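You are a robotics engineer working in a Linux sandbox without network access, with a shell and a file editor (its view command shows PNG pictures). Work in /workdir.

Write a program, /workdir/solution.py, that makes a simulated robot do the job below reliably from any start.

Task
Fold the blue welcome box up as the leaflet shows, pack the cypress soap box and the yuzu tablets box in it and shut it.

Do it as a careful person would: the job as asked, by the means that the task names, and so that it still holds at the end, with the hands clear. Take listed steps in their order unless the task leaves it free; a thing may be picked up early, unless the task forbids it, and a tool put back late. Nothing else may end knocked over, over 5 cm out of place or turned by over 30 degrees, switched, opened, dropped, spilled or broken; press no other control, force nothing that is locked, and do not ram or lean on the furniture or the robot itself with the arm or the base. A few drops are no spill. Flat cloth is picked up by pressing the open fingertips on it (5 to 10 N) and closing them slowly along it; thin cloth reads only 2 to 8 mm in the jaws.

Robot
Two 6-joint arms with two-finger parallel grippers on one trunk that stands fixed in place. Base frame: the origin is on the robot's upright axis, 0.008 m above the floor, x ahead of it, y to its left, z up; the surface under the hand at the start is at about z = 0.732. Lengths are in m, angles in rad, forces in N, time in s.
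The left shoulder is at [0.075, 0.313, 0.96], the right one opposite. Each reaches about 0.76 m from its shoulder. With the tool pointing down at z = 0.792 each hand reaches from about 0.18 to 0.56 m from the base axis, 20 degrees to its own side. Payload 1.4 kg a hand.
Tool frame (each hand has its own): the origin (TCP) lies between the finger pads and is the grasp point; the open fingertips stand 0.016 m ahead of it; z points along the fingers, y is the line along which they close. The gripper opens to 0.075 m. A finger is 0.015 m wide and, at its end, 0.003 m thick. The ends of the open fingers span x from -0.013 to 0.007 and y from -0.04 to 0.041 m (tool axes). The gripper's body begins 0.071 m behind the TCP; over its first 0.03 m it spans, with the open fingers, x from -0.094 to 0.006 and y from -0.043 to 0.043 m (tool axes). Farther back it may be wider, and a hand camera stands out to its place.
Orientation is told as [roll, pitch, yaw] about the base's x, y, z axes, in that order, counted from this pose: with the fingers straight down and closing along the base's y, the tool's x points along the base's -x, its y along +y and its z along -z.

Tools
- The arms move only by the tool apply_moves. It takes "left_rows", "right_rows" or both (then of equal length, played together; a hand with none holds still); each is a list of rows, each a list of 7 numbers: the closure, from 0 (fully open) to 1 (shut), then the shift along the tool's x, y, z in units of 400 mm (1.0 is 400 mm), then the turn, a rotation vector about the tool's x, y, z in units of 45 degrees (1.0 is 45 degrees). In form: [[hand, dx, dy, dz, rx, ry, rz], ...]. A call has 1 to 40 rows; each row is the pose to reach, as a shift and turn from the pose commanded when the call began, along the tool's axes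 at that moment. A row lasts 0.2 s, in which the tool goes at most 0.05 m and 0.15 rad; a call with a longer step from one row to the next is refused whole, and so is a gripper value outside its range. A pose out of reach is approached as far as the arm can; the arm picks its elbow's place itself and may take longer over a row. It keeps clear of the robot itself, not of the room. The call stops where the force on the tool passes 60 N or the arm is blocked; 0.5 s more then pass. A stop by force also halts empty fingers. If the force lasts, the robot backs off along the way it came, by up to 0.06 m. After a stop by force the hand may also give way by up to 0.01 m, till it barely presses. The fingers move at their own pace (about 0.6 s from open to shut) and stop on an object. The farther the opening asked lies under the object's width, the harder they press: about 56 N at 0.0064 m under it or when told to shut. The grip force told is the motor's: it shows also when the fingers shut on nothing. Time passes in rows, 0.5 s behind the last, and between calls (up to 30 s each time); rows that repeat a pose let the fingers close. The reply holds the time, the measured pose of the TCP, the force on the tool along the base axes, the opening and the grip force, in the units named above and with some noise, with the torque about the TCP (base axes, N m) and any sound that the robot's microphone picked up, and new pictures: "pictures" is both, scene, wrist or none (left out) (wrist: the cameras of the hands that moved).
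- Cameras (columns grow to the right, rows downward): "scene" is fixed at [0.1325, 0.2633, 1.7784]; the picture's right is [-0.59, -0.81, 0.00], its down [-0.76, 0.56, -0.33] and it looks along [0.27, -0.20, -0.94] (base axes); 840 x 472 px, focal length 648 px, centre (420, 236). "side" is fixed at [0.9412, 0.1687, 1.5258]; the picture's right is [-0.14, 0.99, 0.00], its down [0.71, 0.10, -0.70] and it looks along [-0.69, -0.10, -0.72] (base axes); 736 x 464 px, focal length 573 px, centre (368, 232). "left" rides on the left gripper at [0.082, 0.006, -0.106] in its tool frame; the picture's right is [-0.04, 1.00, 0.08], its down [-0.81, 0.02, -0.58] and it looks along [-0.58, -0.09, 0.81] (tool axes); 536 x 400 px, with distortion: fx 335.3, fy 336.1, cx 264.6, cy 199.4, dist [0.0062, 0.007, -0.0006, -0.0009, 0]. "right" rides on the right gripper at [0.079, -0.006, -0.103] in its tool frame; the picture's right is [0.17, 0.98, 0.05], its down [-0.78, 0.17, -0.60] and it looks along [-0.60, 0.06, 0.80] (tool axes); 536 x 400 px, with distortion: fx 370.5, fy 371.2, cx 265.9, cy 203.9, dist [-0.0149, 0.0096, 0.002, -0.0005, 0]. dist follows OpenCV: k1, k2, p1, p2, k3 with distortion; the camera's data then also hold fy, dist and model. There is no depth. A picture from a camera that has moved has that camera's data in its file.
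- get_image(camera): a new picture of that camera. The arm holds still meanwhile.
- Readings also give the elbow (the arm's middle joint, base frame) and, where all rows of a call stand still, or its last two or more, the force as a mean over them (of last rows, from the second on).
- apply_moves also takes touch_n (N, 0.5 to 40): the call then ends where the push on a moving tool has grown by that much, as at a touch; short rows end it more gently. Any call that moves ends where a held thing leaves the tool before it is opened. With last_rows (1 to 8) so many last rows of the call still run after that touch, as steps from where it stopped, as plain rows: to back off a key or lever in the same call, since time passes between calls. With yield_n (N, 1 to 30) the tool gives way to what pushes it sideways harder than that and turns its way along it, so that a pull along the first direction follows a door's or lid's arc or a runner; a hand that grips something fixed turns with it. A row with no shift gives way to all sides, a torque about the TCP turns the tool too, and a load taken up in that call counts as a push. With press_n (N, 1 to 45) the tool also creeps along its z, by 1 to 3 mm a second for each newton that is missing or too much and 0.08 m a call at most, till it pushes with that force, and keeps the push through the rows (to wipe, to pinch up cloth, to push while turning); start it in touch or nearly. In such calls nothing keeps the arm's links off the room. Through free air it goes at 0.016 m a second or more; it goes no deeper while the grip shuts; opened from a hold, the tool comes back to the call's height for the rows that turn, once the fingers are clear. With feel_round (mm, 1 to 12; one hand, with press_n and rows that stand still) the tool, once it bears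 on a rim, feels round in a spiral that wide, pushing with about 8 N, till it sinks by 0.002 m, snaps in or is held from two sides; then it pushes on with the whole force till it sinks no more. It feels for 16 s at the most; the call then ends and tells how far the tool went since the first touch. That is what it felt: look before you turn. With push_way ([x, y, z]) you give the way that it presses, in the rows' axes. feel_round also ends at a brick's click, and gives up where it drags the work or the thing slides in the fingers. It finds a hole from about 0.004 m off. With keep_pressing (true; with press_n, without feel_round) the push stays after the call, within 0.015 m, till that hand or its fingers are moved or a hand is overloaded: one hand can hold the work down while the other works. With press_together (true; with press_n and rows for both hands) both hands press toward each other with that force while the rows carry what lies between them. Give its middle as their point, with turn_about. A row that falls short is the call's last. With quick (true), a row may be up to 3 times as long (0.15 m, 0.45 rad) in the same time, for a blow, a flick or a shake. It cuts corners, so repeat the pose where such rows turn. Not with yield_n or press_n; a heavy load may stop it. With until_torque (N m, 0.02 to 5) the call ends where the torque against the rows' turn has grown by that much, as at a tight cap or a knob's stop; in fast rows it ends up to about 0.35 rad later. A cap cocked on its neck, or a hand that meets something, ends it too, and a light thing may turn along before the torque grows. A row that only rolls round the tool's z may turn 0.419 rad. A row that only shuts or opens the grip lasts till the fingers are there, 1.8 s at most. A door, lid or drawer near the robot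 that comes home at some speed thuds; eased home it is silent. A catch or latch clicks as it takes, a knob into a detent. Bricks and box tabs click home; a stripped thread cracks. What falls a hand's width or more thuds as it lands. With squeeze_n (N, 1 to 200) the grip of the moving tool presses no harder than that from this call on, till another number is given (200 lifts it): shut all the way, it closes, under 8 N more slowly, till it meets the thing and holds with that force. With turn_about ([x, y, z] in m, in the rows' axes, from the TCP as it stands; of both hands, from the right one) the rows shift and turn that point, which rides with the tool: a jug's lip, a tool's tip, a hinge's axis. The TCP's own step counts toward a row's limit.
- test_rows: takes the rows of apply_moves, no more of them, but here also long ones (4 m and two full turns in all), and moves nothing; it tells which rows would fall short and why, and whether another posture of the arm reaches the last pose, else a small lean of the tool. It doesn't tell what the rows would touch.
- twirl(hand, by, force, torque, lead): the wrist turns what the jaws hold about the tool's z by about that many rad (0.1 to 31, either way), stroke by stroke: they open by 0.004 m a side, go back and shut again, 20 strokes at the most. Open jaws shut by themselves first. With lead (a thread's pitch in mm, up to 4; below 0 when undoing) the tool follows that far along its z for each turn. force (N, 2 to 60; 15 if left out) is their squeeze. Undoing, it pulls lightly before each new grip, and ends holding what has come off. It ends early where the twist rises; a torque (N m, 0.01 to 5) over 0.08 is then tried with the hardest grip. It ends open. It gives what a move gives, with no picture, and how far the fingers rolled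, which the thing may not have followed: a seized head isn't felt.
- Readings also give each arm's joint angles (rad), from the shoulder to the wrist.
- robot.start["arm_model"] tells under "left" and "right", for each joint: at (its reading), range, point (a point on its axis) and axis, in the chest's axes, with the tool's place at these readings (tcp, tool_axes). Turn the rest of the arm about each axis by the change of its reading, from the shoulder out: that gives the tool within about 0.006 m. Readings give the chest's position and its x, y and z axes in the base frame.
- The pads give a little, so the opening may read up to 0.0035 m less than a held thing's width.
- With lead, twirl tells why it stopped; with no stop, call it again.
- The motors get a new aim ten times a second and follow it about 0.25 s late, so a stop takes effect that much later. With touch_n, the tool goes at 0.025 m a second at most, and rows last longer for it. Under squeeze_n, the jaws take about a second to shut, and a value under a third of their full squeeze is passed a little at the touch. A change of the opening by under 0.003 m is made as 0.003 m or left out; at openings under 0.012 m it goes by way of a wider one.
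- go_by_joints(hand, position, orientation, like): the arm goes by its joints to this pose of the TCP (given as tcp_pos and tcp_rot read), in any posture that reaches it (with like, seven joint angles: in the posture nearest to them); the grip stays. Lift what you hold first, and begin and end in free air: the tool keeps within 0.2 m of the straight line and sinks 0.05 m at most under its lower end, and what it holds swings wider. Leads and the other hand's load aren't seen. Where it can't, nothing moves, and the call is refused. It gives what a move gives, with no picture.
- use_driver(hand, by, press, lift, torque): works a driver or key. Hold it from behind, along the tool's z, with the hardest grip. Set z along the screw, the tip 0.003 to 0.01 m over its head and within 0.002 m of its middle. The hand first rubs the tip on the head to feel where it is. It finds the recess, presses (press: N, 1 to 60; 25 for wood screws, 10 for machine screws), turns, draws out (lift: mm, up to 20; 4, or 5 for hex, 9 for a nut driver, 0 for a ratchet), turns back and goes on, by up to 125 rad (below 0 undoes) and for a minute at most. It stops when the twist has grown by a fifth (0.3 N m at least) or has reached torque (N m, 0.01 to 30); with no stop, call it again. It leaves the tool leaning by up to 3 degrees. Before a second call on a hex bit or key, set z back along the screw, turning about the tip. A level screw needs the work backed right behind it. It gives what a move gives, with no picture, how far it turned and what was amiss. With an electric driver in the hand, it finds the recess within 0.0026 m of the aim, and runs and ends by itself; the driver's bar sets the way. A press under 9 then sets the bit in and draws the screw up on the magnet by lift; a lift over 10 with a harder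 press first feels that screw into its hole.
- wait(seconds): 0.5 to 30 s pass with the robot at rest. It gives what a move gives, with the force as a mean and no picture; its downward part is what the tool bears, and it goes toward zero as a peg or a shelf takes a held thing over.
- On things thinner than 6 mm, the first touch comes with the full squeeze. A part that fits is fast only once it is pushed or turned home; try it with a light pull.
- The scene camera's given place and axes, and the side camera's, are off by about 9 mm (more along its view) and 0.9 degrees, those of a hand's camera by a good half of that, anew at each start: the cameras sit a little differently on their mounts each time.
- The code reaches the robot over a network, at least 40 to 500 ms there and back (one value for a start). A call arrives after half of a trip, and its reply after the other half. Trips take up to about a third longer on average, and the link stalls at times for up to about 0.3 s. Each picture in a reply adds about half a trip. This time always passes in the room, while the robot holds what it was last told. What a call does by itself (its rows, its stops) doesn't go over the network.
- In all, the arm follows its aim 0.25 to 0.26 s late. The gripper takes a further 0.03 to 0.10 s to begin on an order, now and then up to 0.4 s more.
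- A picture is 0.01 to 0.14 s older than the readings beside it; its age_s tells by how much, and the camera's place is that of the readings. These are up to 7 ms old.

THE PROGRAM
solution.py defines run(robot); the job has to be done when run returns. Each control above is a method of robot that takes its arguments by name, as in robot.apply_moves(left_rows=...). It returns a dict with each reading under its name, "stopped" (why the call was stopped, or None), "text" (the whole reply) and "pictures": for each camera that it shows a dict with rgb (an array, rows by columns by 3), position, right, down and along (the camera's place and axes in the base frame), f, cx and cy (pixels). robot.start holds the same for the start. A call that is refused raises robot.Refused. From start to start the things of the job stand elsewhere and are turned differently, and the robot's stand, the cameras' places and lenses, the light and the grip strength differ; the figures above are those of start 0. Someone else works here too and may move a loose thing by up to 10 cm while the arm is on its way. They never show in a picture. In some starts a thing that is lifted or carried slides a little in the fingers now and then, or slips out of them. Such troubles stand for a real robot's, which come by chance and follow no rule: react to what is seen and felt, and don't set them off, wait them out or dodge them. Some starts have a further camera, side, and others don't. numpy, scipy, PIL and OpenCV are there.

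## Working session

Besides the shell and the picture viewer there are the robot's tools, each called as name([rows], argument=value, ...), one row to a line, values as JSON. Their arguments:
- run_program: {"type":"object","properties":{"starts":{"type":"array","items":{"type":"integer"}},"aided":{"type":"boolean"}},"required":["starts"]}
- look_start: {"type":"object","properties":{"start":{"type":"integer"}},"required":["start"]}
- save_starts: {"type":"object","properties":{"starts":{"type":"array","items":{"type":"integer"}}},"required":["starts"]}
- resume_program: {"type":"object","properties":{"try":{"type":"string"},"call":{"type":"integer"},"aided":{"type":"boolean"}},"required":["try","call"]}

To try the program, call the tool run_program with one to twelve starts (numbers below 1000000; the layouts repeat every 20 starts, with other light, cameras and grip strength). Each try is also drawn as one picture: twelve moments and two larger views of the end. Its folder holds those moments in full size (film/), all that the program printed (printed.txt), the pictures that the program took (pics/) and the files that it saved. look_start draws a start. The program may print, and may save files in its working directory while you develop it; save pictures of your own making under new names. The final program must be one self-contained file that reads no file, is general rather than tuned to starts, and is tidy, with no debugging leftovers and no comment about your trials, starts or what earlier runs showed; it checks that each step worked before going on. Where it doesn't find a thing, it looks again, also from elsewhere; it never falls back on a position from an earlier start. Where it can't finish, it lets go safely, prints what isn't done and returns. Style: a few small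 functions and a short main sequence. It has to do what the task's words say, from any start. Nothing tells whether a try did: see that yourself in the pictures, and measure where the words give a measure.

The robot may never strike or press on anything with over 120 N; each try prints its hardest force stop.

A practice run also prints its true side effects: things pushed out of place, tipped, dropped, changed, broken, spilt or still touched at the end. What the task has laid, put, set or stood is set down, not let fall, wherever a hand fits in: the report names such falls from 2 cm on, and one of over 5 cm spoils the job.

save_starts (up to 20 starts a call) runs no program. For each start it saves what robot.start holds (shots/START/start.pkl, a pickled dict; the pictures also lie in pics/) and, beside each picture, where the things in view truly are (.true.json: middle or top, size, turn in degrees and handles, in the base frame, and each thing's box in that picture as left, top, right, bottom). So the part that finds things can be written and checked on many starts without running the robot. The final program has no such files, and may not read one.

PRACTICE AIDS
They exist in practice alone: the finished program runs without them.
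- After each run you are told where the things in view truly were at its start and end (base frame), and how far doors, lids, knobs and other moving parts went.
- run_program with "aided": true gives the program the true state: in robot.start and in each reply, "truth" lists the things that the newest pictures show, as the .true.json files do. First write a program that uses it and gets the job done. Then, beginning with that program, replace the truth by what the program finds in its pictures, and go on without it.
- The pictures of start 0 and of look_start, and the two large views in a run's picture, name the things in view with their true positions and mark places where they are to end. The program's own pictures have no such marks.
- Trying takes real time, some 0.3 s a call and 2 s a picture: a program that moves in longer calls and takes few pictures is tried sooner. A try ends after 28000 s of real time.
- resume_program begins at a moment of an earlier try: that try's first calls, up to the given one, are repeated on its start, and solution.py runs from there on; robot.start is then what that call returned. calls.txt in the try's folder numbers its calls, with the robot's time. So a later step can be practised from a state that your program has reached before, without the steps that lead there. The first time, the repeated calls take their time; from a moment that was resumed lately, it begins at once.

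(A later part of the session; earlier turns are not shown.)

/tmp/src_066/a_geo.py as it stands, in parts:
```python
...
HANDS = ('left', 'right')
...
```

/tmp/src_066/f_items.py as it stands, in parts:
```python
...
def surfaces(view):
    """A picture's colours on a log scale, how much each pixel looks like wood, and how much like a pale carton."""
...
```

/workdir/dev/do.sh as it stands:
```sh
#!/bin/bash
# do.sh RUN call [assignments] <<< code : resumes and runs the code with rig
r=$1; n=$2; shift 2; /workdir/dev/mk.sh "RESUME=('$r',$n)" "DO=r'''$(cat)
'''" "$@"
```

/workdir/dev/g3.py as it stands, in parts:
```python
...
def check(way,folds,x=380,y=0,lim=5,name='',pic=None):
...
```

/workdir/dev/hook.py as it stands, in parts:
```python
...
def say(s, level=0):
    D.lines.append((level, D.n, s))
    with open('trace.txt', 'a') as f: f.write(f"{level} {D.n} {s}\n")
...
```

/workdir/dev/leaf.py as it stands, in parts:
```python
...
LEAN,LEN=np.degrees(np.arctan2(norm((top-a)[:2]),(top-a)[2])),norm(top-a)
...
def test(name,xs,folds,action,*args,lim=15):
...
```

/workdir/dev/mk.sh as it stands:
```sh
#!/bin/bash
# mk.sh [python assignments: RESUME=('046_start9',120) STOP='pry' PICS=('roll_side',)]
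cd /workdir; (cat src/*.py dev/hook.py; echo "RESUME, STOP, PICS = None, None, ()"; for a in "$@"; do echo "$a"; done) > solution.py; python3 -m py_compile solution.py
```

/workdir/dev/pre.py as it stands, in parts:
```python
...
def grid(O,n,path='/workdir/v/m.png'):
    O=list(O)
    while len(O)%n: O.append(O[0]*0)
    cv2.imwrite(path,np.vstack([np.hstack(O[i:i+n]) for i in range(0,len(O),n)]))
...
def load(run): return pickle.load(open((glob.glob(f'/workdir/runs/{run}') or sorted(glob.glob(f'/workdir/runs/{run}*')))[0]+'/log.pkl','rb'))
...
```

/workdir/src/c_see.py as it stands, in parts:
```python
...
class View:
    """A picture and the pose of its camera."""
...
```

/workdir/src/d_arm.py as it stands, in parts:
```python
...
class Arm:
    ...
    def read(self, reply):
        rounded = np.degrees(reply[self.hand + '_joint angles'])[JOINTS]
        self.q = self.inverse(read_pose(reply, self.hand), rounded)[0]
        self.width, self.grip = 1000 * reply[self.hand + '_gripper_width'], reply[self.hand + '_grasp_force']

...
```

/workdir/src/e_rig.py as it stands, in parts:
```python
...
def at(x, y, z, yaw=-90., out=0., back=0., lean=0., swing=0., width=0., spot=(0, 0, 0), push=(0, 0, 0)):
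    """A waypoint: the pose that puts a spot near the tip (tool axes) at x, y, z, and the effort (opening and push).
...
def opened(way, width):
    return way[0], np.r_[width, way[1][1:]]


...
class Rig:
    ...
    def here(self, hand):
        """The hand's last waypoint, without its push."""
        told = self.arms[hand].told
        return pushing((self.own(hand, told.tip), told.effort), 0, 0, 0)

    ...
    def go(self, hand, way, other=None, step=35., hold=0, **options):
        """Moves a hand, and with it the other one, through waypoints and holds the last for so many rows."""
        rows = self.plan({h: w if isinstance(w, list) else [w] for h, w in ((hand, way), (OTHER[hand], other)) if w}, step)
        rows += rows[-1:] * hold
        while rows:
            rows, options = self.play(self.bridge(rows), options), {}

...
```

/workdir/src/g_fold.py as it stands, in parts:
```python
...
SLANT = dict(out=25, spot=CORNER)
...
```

View /workdir/v/m.png

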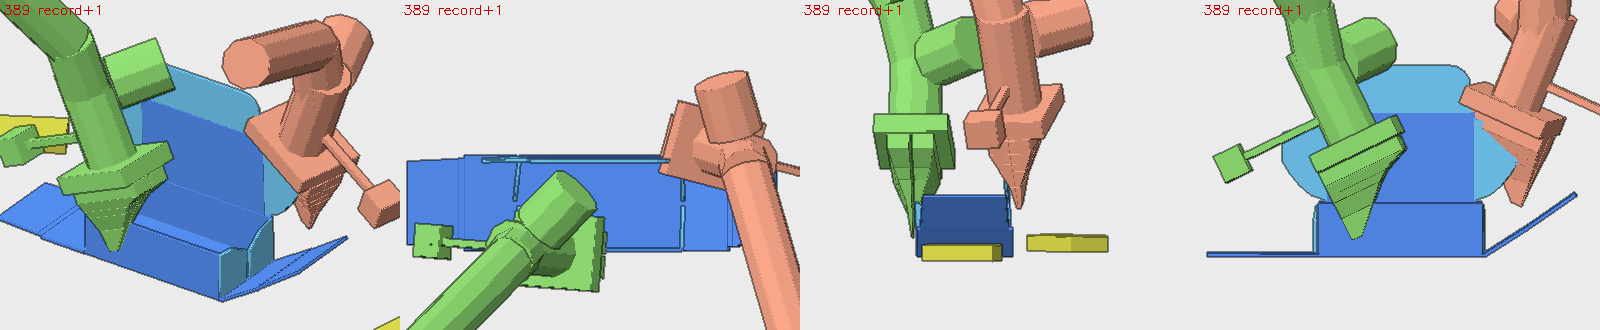

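```bash
cd /workdir && cat dev/leaf.py; cat dev/mock.py
```

```text
# clearance of every action to the leaflet in all layouts (mock rig)
exec(open('/workdir/dev/g3.py').read())
FEET=np.array([(581,215,529,-211),(710,250,658,-169),(677,266,703,-175),(600,228,529,-182),(735,199,606,-211),(648,370,603,-63),(465,447,594,50),(510,302,632,-108),(616,225,571,-195),(681,244,642,-185),(681,421,674,-21),(577,463,565,50),(603,354,532,-66),(690,128,539,-275),(629,260,710,-143),(603,399,642,12),(677,354,661,-66),(652,234,613,-185),(581,470,619,34),(694,260,684,-175)],float).reshape(-1,2,2)
s0=shot(0)[0]; pic=s0['pictures']['scene']; cam=camera_pose(pic)
def ray(u,v): return cam[:3,:3]@[(u-pic['cx'])/pic['f'],(v-pic['cy'])/pic['f'],1]
def ground(u,v): r=ray(u,v); return cam[:3,3]+r*(732-cam[2,3])/r[2]
a,b=ground(292,226),ground(499,118); d=(b-a)/norm(b-a); r=ray(208,72); o=cam[:3,3]-a; top=cam[:3,3]+r*np.roots([r@r,2*r@o,o@o-297**2]).min()
LEAN,LEN=np.degrees(np.arctan2(norm((top-a)[:2]),(top-a)[2])),norm(top-a)
LP=[pose(rz(np.degrees(np.arctan2(*(f[1]-f[0])*(1,-1))))@ry(LEAN),(*f.mean(0),TABLE)) for f in FEET]
def clear(pts,k):
    p=carry(inv(LP[k]),pts); side=np.maximum(np.abs(p[:,1])-212,p[:,2]-LEN)
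    return np.where(side>0,np.hypot(side,np.maximum(-p[:,0],0)),np.maximum(-p[:,0],side)).min()
class Mock(Rig):
    def __init__(s,x,y=0):
        s.arms={h:Arm(s0,h) for h in HANDS}; s.frame=HOME; s.place=pose(p=(x,y,TABLE)); s.folds=dict.fromkeys(PANELS,0.); s.goal=x; s.rec=[]; s.heard=''; s.park(); s.rec=[]; s.frame=s.place
    def play(s,rows,options):
        f=sys._getframe(2)
        for row in rows:
            for h,r in row.items():
                a=s.arms[h]; a.told=r; a.q=a.command(r.tip,np.zeros(3),r.q)[0]; a.width=max(9,r.effort[0]); s.rec.append((f'{f.f_code.co_name}+{f.f_lineno-f.f_code.co_firstlineno}',h,arm_parts(a,a.q,a.width)))
        return []
    def look(s,*a,**k): s.frame=s.place
GOALS=[266,324,373,282,274,267,267,282,306,325,344,269,266,266,352,277,341,283,331,342]
def test(name,xs,folds,action,*args,lim=15):
    o=[]
    for x in sorted(set(xs)):
        m=Mock(x); m.folds.update(folds); action(m,*args); P=[(t,h,np.vstack([cloud(p)[0][::4] for p in parts[10:]]+parts[:10])) for t,h,parts in m.rec if max(p[:,0].max() for p in parts)>490]
        for k in range(20):
            if xs[k]==x and P:
                c,t,h,p=min(((clear(p,k),t,h,p) for t,h,p in P),key=lambda e:e[0])
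                if c<lim: w=p[np.argmin([clear(q[None],k) for q in p])]; o.append(f'{k}:{c:.0f}({t[-8:]} {h[0]} {ints(w-(0,0,TABLE))})')
    print(name,args,' '.join(o))
if __name__=='__main__':
    print('lean',LEAN,LEN,a,b)
    X1=[int(np.clip(g+45,340,380)//20*20) for g in GOALS]; X2=[380]*20; W=dict(back=82,front=82)
    test('pry',X1,{},pry,'right',-38,45); test('pry',X1,{},pry,'left',-38,45)
    for h in HANDS:
        test('back',X1,{},fold_back,h,142); test('press',X2,W,press_wall,h,1); test('ear',X2,W,fold_ear,h,'back'); test('roll',X2,W,roll_side,h); test('wing',X2,W,fold_wing,h); test('lid',X2,W,close_lid,h)
# exec: mock(run, n) gives an offline rig from a saved state
import glob, pickle, sys
exec(''.join(open(f).read() for f in sorted(glob.glob('/workdir/src/*.py'))))
np.set_printoptions(precision=1, suppress=True, linewidth=200)
class MockRig(Rig):
    def play(s,rows,options):
        f=sys._getframe(2)
        for row in rows:
            for h,r in row.items():
                a=s.arms[h]; a.told=r; a.q=a.command(r.tip,np.zeros(3),r.q)[0]; a.width=max(9,r.effort[0]); s.rec.append((f'{f.f_code.co_name}+{f.f_lineno-f.f_code.co_firstlineno}',h,r))
        return []
    def look(s,*a,**k): s.frame=s.place
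def mock(run,n):
    s=pickle.loads(pickle.load(open(glob.glob(f'/workdir/runs/{run}*')[0]+'/states.pkl','rb'))[n])
    rig=MockRig.__new__(MockRig); vars(rig).update(s['rig']); rig.arms={}; rig.rec=[]
    for h,v in s['arms'].items(): rig.arms[h]=Arm.__new__(Arm); vars(rig.arms[h]).update(v,told=Row(*v['told']))
    return rig
```

```bash
cd /workdir && python3 - <<'EOF'
__name__='x'
exec(open('/workdir/dev/leaf.py').read())
print(LEAN,LEN)
E={f'{h} {w} ear':86 for h in HANDS for w in('front','back')}
def path(pts,**k): return [at(*p,**{**SLANT,**k}) for p in pts]
V={'now':path(((20,215,150),(150,200,120),(150,130,45),(150,50,45))),
   'low':path(((20,215,150),(150,200,120),(150,140,18),(150,50,18))),
   'low-8':path(((20,215,150),(140,200,120),(140,140,18),(140,50,18)),back=-8),
   'low145o15':path(((20,215,150),(145,200,120),(145,160,18),(145,50,18)),out=12)}
for n,w in V.items():
    def act(rig,h): rig.go(h,w)
    for h in HANDS: test(n,[390]*20,{},act,h,lim=25)
    for b in (66,70): check(w[-1],{'back':b,'front':88,'left outer':33,**E},name=f'  {b}',lim=15)
EOF
```

```text
34.69342748968396 296.9999999999999
now ('left',) 
now ('right',) 0:20(act+0 r 546,-130,45) 3:19(act+0 r 546,-130,45) 12:16(act+0 r 546,-77,45)
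  66 lid/plate -8 tuck/neck -16 lw/plate -5   
  70 lid/plate 2 tuck/plate -4 lw/plate 3   
low ('left',) 0:22(act+0 l 546,50,18) 6:17(act+0 l 558,279,83) 7:15(act+0 l 558,279,83) 12:15(act+0 l 546,50,18)
low ('right',) 0:3(act+0 r 546,-140,18) 3:2(act+0 r 546,-140,18) 12:1(act+0 r 546,-50,18)
  66 lid/plate -7 tuck/neck -14 lw/plate 3   
  70 lid/plate 2 tuck/neck -1 lw/plate 10   
low-8 ('left',) 6:16(act+0 l 557,279,80) 7:14(act+0 l 557,279,80) 12:24(act+0 l 534,51,17)
low-8 ('right',) 0:9(act+0 r 650,-168,181) 3:7(act+0 r 650,-168,181) 12:8(act+0 r 645,-85,179)
  66 lid/plate -1 tuck/plate -1 lw/plate 5   | q 24,75,29,71,64,-63
  70 lid/plate 9 tuck/plate 7 lw/plate 13   | q 24,75,29,71,64,-63
low145o15 ('left',) 6:24(act+0 l 541,160,18) 7:19(act+0 l 541,160,18) 12:19(act+0 l 540,39,20)
low145o15 ('right',) 0:5(act+0 r 541,-160,18) 3:3(act+0 r 541,-160,18) 12:4(act+0 r 541,-66,20)
  66 lid/plate -1 tuck/neck -21 lw/plate 9 rw/fing 11   
  70 lid/plate 0 tuck/neck -8 lw/plate 9 rw/fing 15   
```

```bash
cd /workdir && awk '$2>=108 && $2<=162' runs/094_start55/trace.txt | grep -v "slide+\|park\|hold+\|let_go" | cut -c1-150; for r in runs/094_start*; do echo -n "${r: -2}: "; awk '/fold_back left 94/{if(!p) print prev; p=1} /fold_back\+13|fold_back\+14/{if(p){print; n++; if(n>1) exit}} {prev=$0}' $r/trace.txt | cut -c1-90 | sed 's/^[01] [0-9]* //' | tr '\n' ';'; echo; done
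```

```text
0 130   look 282,1,-1 e0,0,0 back-0-0
0 130 pry left 36 104
1 131 pry+7 || l 75,104,12 e1,0,1
1 132 pry+8 || l 68,109,-3 e-6,5,-5
1 133 pry+9 || l 68,108,-3 e-4,4,-5 w69
1 134 pry+10 back=38 lbe=7|| l 68,111,15 e4,7,-7 w51
1 135 pry+11 floor=2 back=14 lbe=0|| l 81,109,14 e10,5,-2
1 136 pry+12 floor=0|| l 74,104,112 e0,0,2
0 140   look 280,2,-1 e0,0,0 back14-0
0 140 fold_back left 94
1 143 fold_back+13 || l 199,100,22 e10,2,4
1 144 fold_back+14 || l 36,98,126 e-5,0,-4
1 145 fold_back+15 || l 174,101,68 e-1,3,2
1 146 fold_back+16 || l -103,227,177 e2,2,2
0 151   look 280,2,-1 e0,0,0 back15-0
0 151 fold_back left 94
1 154 fold_back+13 || l 200,100,22 e11,2,4
1 155 fold_back+14 back=10|| l 36,100,127 e-5,2,-3
1 156 fold_back+15 || l 175,99,67 e0,1,1
1 157 fold_back+16 || l -102,226,176 e3,1,1
0 162   look 281,3,-1 e-1,0,0 floor10-1 back11-1
0 162 fold_back left 94
41:   look 328,0,-1 e0,0,0 back14-0;fold_back+13 || l 199,98,23 e10,0,5;fold_back+14 || l 36,99,127 e-6,1,-2;
44:   look 274,-2,0 e0,1,-1 back15-0;fold_back+13 || l 201,99,22 e12,1,4;fold_back+14 back=87 lid=9 lw=6|| l 49,96,133 e8,-2,3;
47:   look 277,0,0 e0,0,0 back17-0;fold_back+13 || l 201,99,22 e12,1,4;fold_back+14 lid=8 lw=7|| l 47,95,131 e5,-3,1;
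48:   look 309,13,1 e0,0,0 back19-1;fold_back+13 || l 201,103,23 e12,5,5;fold_back+14 lid=9 lw=7|| l 48,97,133 e6,-1,3;
49:   look 323,14,1 e0,-1,1 back16+0;fold_back+13 || l 200,98,23 e11,0,5;fold_back+14 back=86 lid=9 lw=7|| l 49,96,133 e7,-2,3;
55:   look 280,2,-1 e0,0,0 back14-0;fold_back+13 || l 199,100,22 e10,2,4;fold_back+14 || l 36,98,126 e-5,0,-4;
56:   look 339,-12,0 e-1,0,1 back17-0;fold_back+13 || l 202,100,22 e13,2,4;fold_back+14 lid=9 lw=7|| l 47,97,132 e6,-1,2;
59:   look 339,-7,-3 e0,1,0 back18+0;fold_back+13 || l 203,100,25 e14,2,7;fold_back+14 lid=9 lw=7|| l 50,98,133 e8,0,3;
60:   look 256,-19,-1 e0,1,0 back17+1;fold_back+13 || l 202,100,22 e13,2,4;fold_back+14 back=86 lid=9 lw=7|| l 50,96,135 e8,-2,5;
65:   look 262,13,-3 e0,0,0 back19-1;fold_back+13 || l 202,99,25 e13,1,7;fold_back+14 lid=9 lw=7|| l 51,97,134 e9,-1,4;
66:   look 268,8,1 e1,-1,0 back20+0;fold_back+13 || l 203,104,22 e14,6,4;fold_back+14 lid=8 lw=9|| l 45,100,128 e4,2,-2;
72:   look 267,6,0 e-1,0,1 floor16-0 back17-1;fold_back+13 || l 202,101,23 e13,3,5;fold_back+14 lid=9 lw=8|box 0,3,-1| l 48,99,134 e6,1,4;
```

```bash
cd /workdir && grep "^0 " runs/094_start66/trace.txt | awk '$2<=200' | cut -c1-130; awk '$2>=408 && $2<=473' runs/094_start66/trace.txt | grep -v "grip_gently+3" | cut -c1-120; awk '$2>=425 && $2<=458' runs/094_start48/trace.txt | cut -c1-110
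```

```text
0 2 blank 276,158,8
0 55 cal 0,1,0,0,1,-1 m0,-1,1 0,0,0,-1,-2,0 m1,3,5 W-1,-2,0
0 59   spot 0.94@397,502 e1,1,-1 | 0.74@440,-127 e-1,1,0
0 59 set_aside 
0 63   near 0.44@437,-126 e1,-1,0
0 65   near 
0 65 TROUBLE a small box is no longer where it was
0 67   c 106,-316,-152 z0 t0 y 154,312,141 z0 t0
0 71   spot 0.95@397,502 e1,1,-1 | 0.74@440,-127 e-1,1,0
0 71 set_aside 
0 75   near 0.45@437,-126 e1,-1,0
0 77   near 
0 77 TROUBLE a small box is no longer where it was
0 79   c 106,-316,-152 z0 t0 y 154,312,141 z0 t0
0 83   spot 0.93@397,502 e1,1,-1 | 0.74@440,-127 e-1,1,0
0 83 set_aside 
0 87   near 0.43@438,-128 e1,1,0
0 89   near 0.14@443,-123 e-6,0,0
0 115   c 194,-413,172 z0 t0 y 154,312,141 z0 t0
0 119   spot 1.49@542,-210 e-3,0,0 | 0.93@397,502 e1,1,-1
0 123   look 289,172,8 e0,0,0 
0 123 slide 
0 156   look 272,6,1 e0,-1,0 back-0+0
0 156 pry left 36 104
0 166   look 268,8,1 e1,-1,0 back20+0
0 166 fold_back left 94
0 177   look 268,10,1 e1,-1,0 back37+0
0 177 slide 
0 409   look 384,15,0 e1,-1,0 lo90+0 lt88+2 li92-2
0 409 seat left
1 410 seat+7 || l -9,87,70 e1,0,0
1 411 seat+8 lt=92 li=87|| l -19,93,52 e-9,6,-9
1 412 seat+9 || l -30,146,110 e0,-1,-1
1 413 park+2 || l -106,225,173 e-1,0,-2 r -104,226,175 e1,1,0
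0 416   look 386,16,0 e1,0,0 lo90+1 lt93-3 li87+3
1 417 park+2 || l -180,531,210 e0,1,0 r -180,529,211 e0,-1,1
0 420   spot 1.49@542,-210 e-3,0,0 | 0.95@397,502 e1,1,-1
0 421   near c-27,3,23
0 421 put_in 0
1 422 take+7 || r -60,2,132 e0,2,2
0 423   near 0.46@540,-210 e-1,0,0
1 424 take+7 || r 0,1,61 e0,1,1
0 425   near 0.15@552,-227 e-12,17,-88
1 426 take+14 || r 0,1,18 e0,1,13
1 428 grip_gently+4 || r 1,0,18 e1,0,13
1 430 grip_gently+4 || r 1,0,18 e1,0,13
1 432 grip_gently+4 || r 1,1,19 e1,1,14
1 434 grip_gently+4 || r 1,2,19 e1,2,14
1 436 grip_gently+4 || r 1,2,19 e1,2,14
1 438 grip_gently+4 || r 1,2,19 e1,2,14
1 440 grip_gently+4 || r 1,3,19 e1,3,14
1 442 grip_gently+4 || r 1,3,19 e1,3,14
1 444 grip_gently+4 || r 2,3,19 e2,3,14
1 446 grip_gently+4 || r 1,3,19 e1,3,14
1 448 grip_gently+4 || r 0,3,18 e0,3,13
1 450 grip_gently+4 || r 1,3,19 e1,3,14
1 452 grip_gently+4 || r 1,4,19 e1,4,14
1 454 grip_gently+4 || r 1,4,19 e1,4,14
1 456 grip_gently+4 || r 1,4,19 e1,4,14
1 458 grip_gently+4 || r 2,4,18 e2,4,13
1 460 grip_gently+4 || r 0,4,19 e0,4,14
1 462 grip_gently+4 || r 0,4,19 e0,4,14
1 464 grip_gently+4 || r 0,4,19 e0,4,14
1 466 grip_gently+4 || r 0,4,19 e0,4,14
1 468 grip_gently+4 || r 0,4,19 e0,4,14
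1 470 grip_gently+4 || r 0,4,18 e0,4,13
1 471 take+16 || r 1,-1,20 e1,-1,0
0 471 TROUBLE a small box is not in the jaws
1 472 retreat+8 || l -179,532,211 e1,1,1 r 169,226,125 e-2,0,-5
1 473 park+2 || l -107,226,175 e-2,1,0 r -104,226,175 e1,1,0 w73
0 473   c 172,-222,-172 z0 t0 y 14,486,149 z0 t0
1 425 take+14 || l 2,-2,8 e2,-2,3
1 426 grip_gently+3 || l 1,-2,8 e1,-2,3
1 427 grip_gently+4 || l 1,-2,8 e1,-2,3
1 428 grip_gently+3 || l 1,-2,8 e1,-2,3
1 429 grip_gently+4 || l 1,-2,8 e1,-2,3
1 430 grip_gently+3 || l 1,-2,8 e1,-2,3
1 431 grip_gently+4 || l 1,-1,6 e1,-1,1
1 432 grip_gently+3 || l 1,-1,5 e1,-1,0
1 433 grip_gently+4 || l 1,0,5 e1,0,0
1 434 grip_gently+3 || l 1,-1,6 e1,-1,1
1 435 grip_gently+4 || l 1,-1,6 e1,-1,1
1 436 grip_gently+3 || l 1,-1,6 e1,-1,1
1 437 grip_gently+4 || l 1,-1,6 e1,-1,1
1 438 grip_gently+3 || l 1,-1,6 e1,-1,1
1 439 grip_gently+4 || l 1,-1,6 e1,-1,1
1 440 grip_gently+3 || l 1,-1,6 e1,-1,1
1 441 grip_gently+4 || l 1,-1,6 e1,-1,1
1 442 grip_gently+3 || l 1,-1,6 e1,-1,1
1 443 grip_gently+4 || l 1,-1,6 e1,-1,1
1 444 grip_gently+3 || l 1,-1,6 e1,-1,1
1 445 grip_gently+4 || l 1,-1,6 e1,-1,1
1 446 grip_gently+3 || l 1,-1,6 e1,-1,1
1 447 grip_gently+4 || l 1,-1,6 e1,-1,1
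1 448 grip_gently+3 || l 1,-1,6 e1,-1,1
1 449 grip_gently+4 || l 1,-1,6 e1,-1,1
1 450 grip_gently+3 || l 1,-1,6 e1,-1,1
1 451 grip_gently+4 || l 0,0,5 e0,0,0
1 452 grip_gently+3 || l 1,-1,6 e1,-1,1
0 453 ! grip_gently+4 heard: crack
1 453 ! grip_gently+4 stopped in row 3 (left hand): the held thing left the tool; the commanded pose is now th
1 453 grip_gently+4 || l 2,-1,6 e2,-1,1
1 454 grip_gently+4 || l 0,-1,5 e0,-1,0 r -844,-441,210 e2,0,0 w73
1 455 grip_gently+3 || l 0,0,5 e0,0,0
1 456 grip_gently+4 || l 1,0,5 e1,0,0
1 457 grip_gently+3 || l 1,0,5 e1,0,0
1 458 grip_gently+4 || l 0,0,5 e0,0,0
```

```bash
cd /workdir && python3 - <<'EOF'
exec(open('/workdir/dev/pre.py').read())
L=load('094_start66')['log']; O=[]
for n in (63,65,425):
    e=[e for e in L if e['kind']=='pic' and e['n']==n][0]; v=View(e['pic'],e['camera']); c,w,p=surfaces(v)
    O+=[cv2.resize(x,(402,300)) for x in (v.pic['rgb'][...,::-1],np.dstack([np.uint8(255*w)]*3),np.dstack([np.uint8(255*p)]*3))]
grid(O,3)
EOF
sed -n 1,40p src/c_see.py; grep -h "near [0-9]" runs/094_start*/trace.txt | awk '{split($4,a,"@"); printf "%s ", a[1]}'
```

```text
# ---------------------------------------------------------------- seeing

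CELL = 2.
MAP = np.stack(np.meshgrid(np.arange(-100, 900, CELL), np.arange(-700, 700, CELL), 0., indexing='ij'), -1)[:, :, 0]


def cells(points):
    """Where points lie in MAP, as OpenCV's columns and rows."""
    return np.round((points - MAP[0, 0])[:, 1::-1] / CELL).astype(np.int32)


class View:
    """A picture and the pose of its camera."""

    def __init__(self, pic, camera):
        self.pic, self.camera = pic, camera
        rgb = pic['rgb'].astype(np.float32)
        soft = cv2.GaussianBlur(rgb, (0, 0), .7)
        self.tint = rgb[..., 2] - rgb[..., 0]
        cold = (soft[..., 2] - soft[..., 0]) / (soft.sum(2) + 30)
        self.blue = np.clip(cold / np.clip(.7 * np.median(np.r_[cold[cold > .04], .17]), .06, .12), -1, 1)
        warm = soft[..., 0] - soft[..., 2]
        self.bare = cv2.erode(np.uint8(warm > max(8, .45 * np.percentile(warm, 80))), np.ones((5, 5)))

    def borders(self, camera, folds):
        """The rim points at which blue should end, their pixels and the outward normals there."""
        which = np.arange(len(RIM))
        points, ahead = rim_points(folds, which), rim_points(folds, which, 1.)
        rays = points - camera[:3, 3]
        aside = np.cross(rays, ahead - points)
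        aside *= (.5 / self.pic['f'] * norm(rays, axis=1) / (norm(aside, axis=1) + 1e-9))[:, None]
        inner, outer = meets_blue(folds, camera[:3, 3], np.r_[rays - aside, rays + aside]).reshape(2, -1)
        aside *= (1. * inner - outer)[:, None]
        uv, on, off = project(self.pic, camera, [points, ahead, points + aside])
        normals = (on - uv)[:, ::-1] * (1, -1)
        normals *= (np.sign(((off - uv) * normals).sum(1)) / (norm(normals, axis=1) + 1e-9))[:, None]
        keep = (inner != outer) & (uv > 6).all(1) & (uv < np.subtract(self.blue.shape[::-1], 7)).all(1)
        keep[keep] = meets_blue(folds, camera[:3, 3], (rays - 4.5 * aside)[keep])  # a face seen edge-on shows no colour
0.65 0.40 0.62 0.42 0.57 0.43 0.68 0.45 0.51 0.32 0.50 0.33 0.52 0.33 0.62 0.40 0.72 0.46 0.77 0.39 0.84 0.51 0.80 0.46 0.47 0.29 0.60 0.43 0.74 0.60 0.54 0.28 0.65 0.52 0.40 0.32 0.41 0.30 0.37 0.28 0.54 0.26 0.55 0.31 0.42 0.24 0.44 0.45 0.43 0.14 0.46 0.15 0.44 0.15 0.43 0.15 0.44 0.44 0.44 0.44 0.44 0.50 0.37 
```

View /workdir/v/m.png

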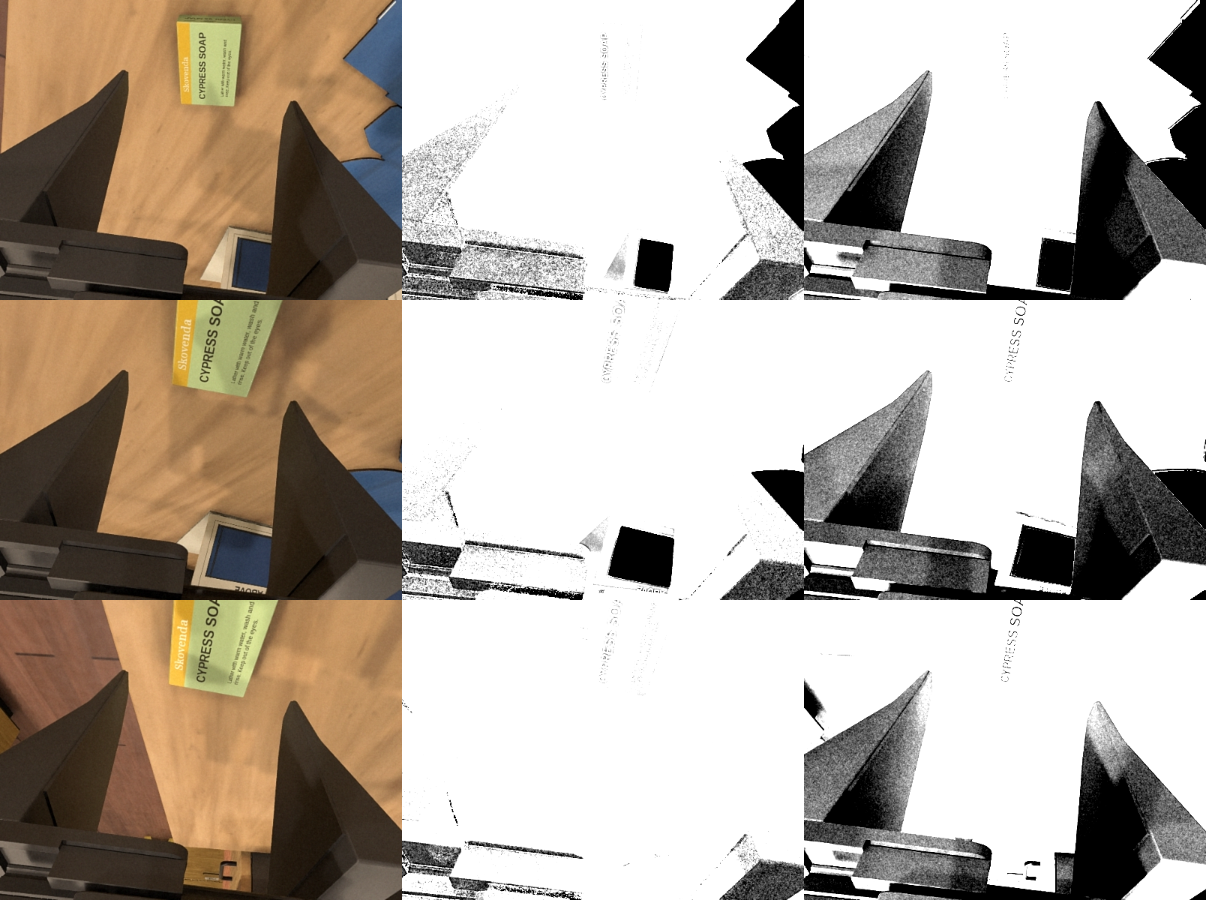

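```bash
cd /workdir
grep "^0 " runs/094_start48/trace.txt | awk '$2>=370 && $2<=430' | cut -c1-100; cat dev/t50.txt; grep -h "tablets" runs/094_start48/printed.txt | head -3; sed -n 450,455p runs/094_start48/calls.txt | cut -c1-250
```

```text
0 371   look 383,3,1 e0,1,0 lo90+2 lt93-4 li86+3
0 375   spot 1.24@467,-299 e0,0,0 | 1.18@551,355 e0,0,-1
0 376   near c-23,2,21
0 376 put_in 0
0 378   near 0.62@467,-299 e0,0,0
0 380   near 0.40@466,-298 e-1,-1,0
0 406   look 383,2,1 e0,0,0 
0 411   c 14,0,-89 z3 t0 y 176,351,-84 z0 t0
0 414   look 381,1,1 e0,0,0 
0 415   near c4,15,-19
0 419   spot 1.21@551,355 e0,0,-1
0 420   near c6,16,-21
0 420 put_in 1
0 422   near 0.72@551,355 e0,0,-1
0 424   near 0.46@549,358 e-3,0,-1
item = Item(1, pose(p=(560,348,TABLE)), np.array([88,44]))
hand='left'
x, y = item.place[:2, 3] - SHOULDER * (1, SIDE[hand])
rig.frame = pose(rz(np.degrees(np.arctan2(y, x))), item.place[:3, 3])
way = max((at(-45 - 1.5 * lean, 0, 130, yaw=0, lean=lean, width=OPEN) for lean in (0, 10, 20, 30)), key=lambda way: min(5, D.rig.room('left', way)))
for reach in (120, 25):
    rig.go(hand, way, hold=1)
    found = find_items(rig.view(hand), item.place[:3, 3], reach)
    item = found[0]
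    grasp = best_grasp(rig, hand, item)
    way = at(0, 0, 60, width=OPEN, **grasp)
rig.go(hand, [way, at(0, 0, 5, width=OPEN, **grasp)], step=15)
450 1010.6 s apply_moves
451 1012.2 s apply_moves
452 1013.4 s apply_moves
453 1014.9 s apply_moves
454 1016.0 s apply_moves
455 1017.4 s apply_moves
```

```bash
cd /workdir && (sed 's/560,348/551,355/' dev/t50.txt; cat <<'EOF'
a=rig.arms[hand]
for sq,thr,st in ((3,2.3,.5),(3,2.3,1),(2,1.7,1),(4,2.3,1)):
  for ph in (0,.3,.65):
    o=[]
    for width in np.arange(51+ph,38,-st):
        rig.go(hand, opened(rig.here(hand), width + 6), hold=1, squeeze_n=200); w0=a.width
        rig.go(hand, opened(rig.here(hand), width), hold=2, squeeze_n=sq)
        o.append(f'{width:.1f}:{w0-width:.1f}>{a.width:.1f}/{a.grip:.1f}')
        if a.grip>thr or 'crack' in rig.heard: break
    say(f'X sq{sq} '+' '.join(o[-5:]))
    if 'crack' in rig.heard: raise SystemExit
EOF
) | dev/do.sh 094_start48 420
```

```text
(no output)
```

resume_program(try="094_start48", call=420, aided=true)

```text
start 48: the program ran to its end; ended at 1177 s after 140 calls; force stops 0; side effects: gift tablets is still touched; picture: runs/095_start48/film.png
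truly, at the start (base frame, m): blue welcome box middle [0.337, 0.084, 0.74], turned -122.0 degrees; cypress soap box middle [0.466, -0.296, 0.747], turned -92.0 degrees; blue welcome box inside top [0.34, 0.082, 0.742], turned -122.0 degrees; yuzu tablets box middle [0.549, 0.358, 0.747], turned -83.0 degrees; blue welcome box left front ear middle [0.329, 0.221, 0.74], turned to -0.0 degrees (shut 90.0, open 0.0); blue welcome box left inner wall middle [0.436, 0.242, 0.74], turned to -0.0 degrees (shut 90.0, open 0.0); blue welcome box left wall top middle [0.419, 0.215, 0.74], turned to -0.0 degrees (shut 90.0, open 0.0); blue welcome box left outer wall middle [0.402, 0.188, 0.74], turned to -0.0 degrees (shut 90.0, open 0.0); blue welcome box right inner wall middle [0.238, -0.074, 0.74], turned to -0.0 degrees (shut 90.0, open 0.0)
truly, at the end (base frame, m): blue welcome box middle [0.379, 0.004, 0.74], turned -89.0 degrees; cypress soap box middle [0.393, 0.004, 0.75], turned -88.0 degrees; blue welcome box inside top [0.383, 0.004, 0.742], turned -89.0 degrees; yuzu tablets box middle [0.548, 0.358, 0.747], turned -84.0 degrees; blue pyjama top middle [0.71, 0.581, 0.772], its own corners (two of the hem, then the upper outer ends) [[0.723, 0.481, 0.742], [0.744, 0.57, 0.74], [0.794, 0.635, 0.743], [0.61, 0.567, 0.74]], the middle of its top edge [0.689, 0.682, 0.749], 23% lying open; blue welcome box left lid wing middle [0.43, 0.108, 0.848], turned to 1.3 degrees (shut 90.0, open 0.0); blue welcome box left back ear middle [0.407, 0.095, 0.768], turned to 89.4 degrees (shut 90.0, open 0.0); blue welcome box left outer wall middle [0.377, 0.098, 0.769], turned to 89.5 degrees (shut 90.0, open 0.0); blue welcome box left wall top middle [0.377, 0.094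, 0.798], turned to 93.2 degrees (shut 90.0, open 0.0); blue welcome box left inner wall middle [0.378, 0.091, 0.77], turned to 86.1 degrees (shut 90.0, open 0.0); blue welcome box left front ear middle [0.348, 0.094, 0.768], turned to 89.4 degrees (shut 90.0, open 0.0); blue welcome box back wall middle [0.431, 0.005, 0.769], turned to 89.6 degrees (shut 90.0, open 0.0); blue welcome box lid middle [0.432, 0.005, 0.848], turned to -1.0 degrees (shut 90.0, open 0.0); welcome box leaflet middle [0.709, 0.007, 0.871], turned -100.0 degrees; blue welcome box tuck flap middle [0.434, 0.005, 0.923], turned to -0.3 degrees (shut 90.0, open 0.0); blue welcome box front wall middle [0.327, 0.003, 0.769], turned to 89.3 degrees (shut 90.0, open 0.0)
truly, parts that move: blue welcome box left front ear turns from 90 (shut) to 0 (open) degrees: -0 at the start, -14.4 to 151.9 on the way, 89.4 at the end; blue welcome box left inner wall turns from 90 (shut) to 0 (open) degrees: -0 at the start, -0 to 110.8 on the way, 86.1 at the end; blue welcome box left wall top turns from 90 (shut) to 0 (open) degrees: -0 at the start, -0 to 99.6 on the way, 93.2 at the end; blue welcome box left outer wall turns from 90 (shut) to 0 (open) degrees: -0 at the start, -0.1 to 90.4 on the way, 89.5 at the end; blue welcome box right inner wall turns from 90 (shut) to 0 (open) degrees: -0 at the start, -0 to 110.5 on the way, 86.4 at the end; blue welcome box left back ear turns from 90 (shut) to 0 (open) degrees: 0 at the start, -17 to 148.1 on the way, 89.4 at the end; blue welcome box front wall turns from 90 (shut) to 0 (open) degrees: 0 at the start, 0 to 143.4 on the way, 89.3 at the end; blue welcome box back wall turns from 90 (shut) to 0 (open) degrees: -0 at the start, -0 to 144.3 on the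 way, 89.6 at the end
STOP 1169 s
```

```bash
cd /workdir && grep "^0 " runs/095*/trace.txt | cut -c1-170
```

```text
0 422   near 0.69@551,355 e0,1,-1
0 424   near 0.43@550,356 e-1,0,-1
0 437 X sq3 50.5:6.3>49.9/0.2 50.0:5.9>49.9/0.1 49.5:5.5>49.0/0.1 49.0:6.0>49.0/0.0 48.5:5.6>47.6/3.2
0 455 X sq3 49.3:6.4>48.8/0.1 48.8:5.9>48.1/1.2 48.3:5.8>48.1/0.6 47.8:6.3>48.3/0.1 47.3:5.8>47.6/2.6
0 473 X sq3 49.6:5.5>49.2/0.1 49.1:6.0>48.3/0.2 48.6:5.7>48.5/0.1 48.1:6.4>48.5/0.1 47.6:6.0>47.4/5.2
0 483 X sq3 51.0:6.5>50.4/0.0 50.0:6.4>49.5/0.0 49.0:6.4>48.3/0.0 48.0:6.5>47.8/1.9 47.0:5.9>47.6/3.7
0 494 X sq3 51.3:6.2>50.6/0.1 50.3:6.3>49.7/0.0 49.3:6.4>49.7/0.0 48.3:6.2>48.5/0.1 47.3:6.3>46.9/10.5
0 504 X sq3 51.6:6.4>52.0/0.1 50.6:6.2>50.8/0.2 49.6:6.2>49.9/0.0 48.6:6.4>49.2/0.1 47.6:5.8>47.8/2.8
0 512 X sq2 51.0:5.8>50.8/0.0 50.0:5.9>49.9/0.0 49.0:5.7>48.8/0.0 48.0:5.8>47.6/4.1
0 520 X sq2 51.3:6.2>51.5/0.0 50.3:6.3>49.7/0.0 49.3:6.4>49.7/0.1 48.3:6.4>48.1/2.3
0 530 X sq2 51.6:6.6>51.1/0.0 50.6:6.4>50.1/0.0 49.6:6.4>50.1/0.1 48.6:6.5>49.2/0.2 47.6:5.5>47.6/3.3
0 540 X sq4 51.0:5.8>49.7/0.0 50.0:5.7>49.7/0.1 49.0:5.7>48.8/0.0 48.0:5.6>48.1/1.9 47.0:6.1>47.6/3.5
0 550 X sq4 51.3:6.4>51.7/0.0 50.3:6.5>50.6/0.1 49.3:6.4>48.8/0.1 48.3:6.4>48.1/1.7 47.3:5.8>47.4/6.6
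0 560 X sq4 51.6:5.6>51.3/0.0 50.6:5.8>50.4/0.0 49.6:5.5>48.3/0.1 48.6:5.7>48.3/0.0 47.6:5.8>47.8/2.4
0 560 STOP
```

```bash
cd /workdir && python3 - <<'EOF'
import numpy as np
r=np.random.default_rng(0); N=200000
for st in (1,.5,.33,.25):
  for thr in (2.3,3):
    k=np.arange(int(8/st)); ask=4+r.random((N,1))*st-k*st; pen=-(ask-.2+.55*r.standard_normal(ask.shape))
    p=pen[np.arange(N),(pen*7>thr).argmax(1)]
    print(st,thr,[round((p>x).mean()*100,2) for x in (1.5,1.8,2.1,2.5)])
EOF
```

```text
1 2.3 [np.float64(20.56), np.float64(10.99), np.float64(5.24), np.float64(1.61)]
1 3 [np.float64(24.93), np.float64(13.83), np.float64(6.78), np.float64(2.15)]
0.5 2.3 [np.float64(8.5), np.float64(3.28), np.float64(1.1), np.float64(0.19)]
0.5 3 [np.float64(11.41), np.float64(4.61), np.float64(1.63), np.float64(0.33)]
0.33 2.3 [np.float64(5.18), np.float64(1.69), np.float64(0.44), np.float64(0.06)]
0.33 3 [np.float64(7.15), np.float64(2.45), np.float64(0.7), np.float64(0.1)]
0.25 2.3 [np.float64(3.68), np.float64(1.06), np.float64(0.25), np.float64(0.03)]
0.25 3 [np.float64(5.35), np.float64(1.65), np.float64(0.42), np.float64(0.05)]
```

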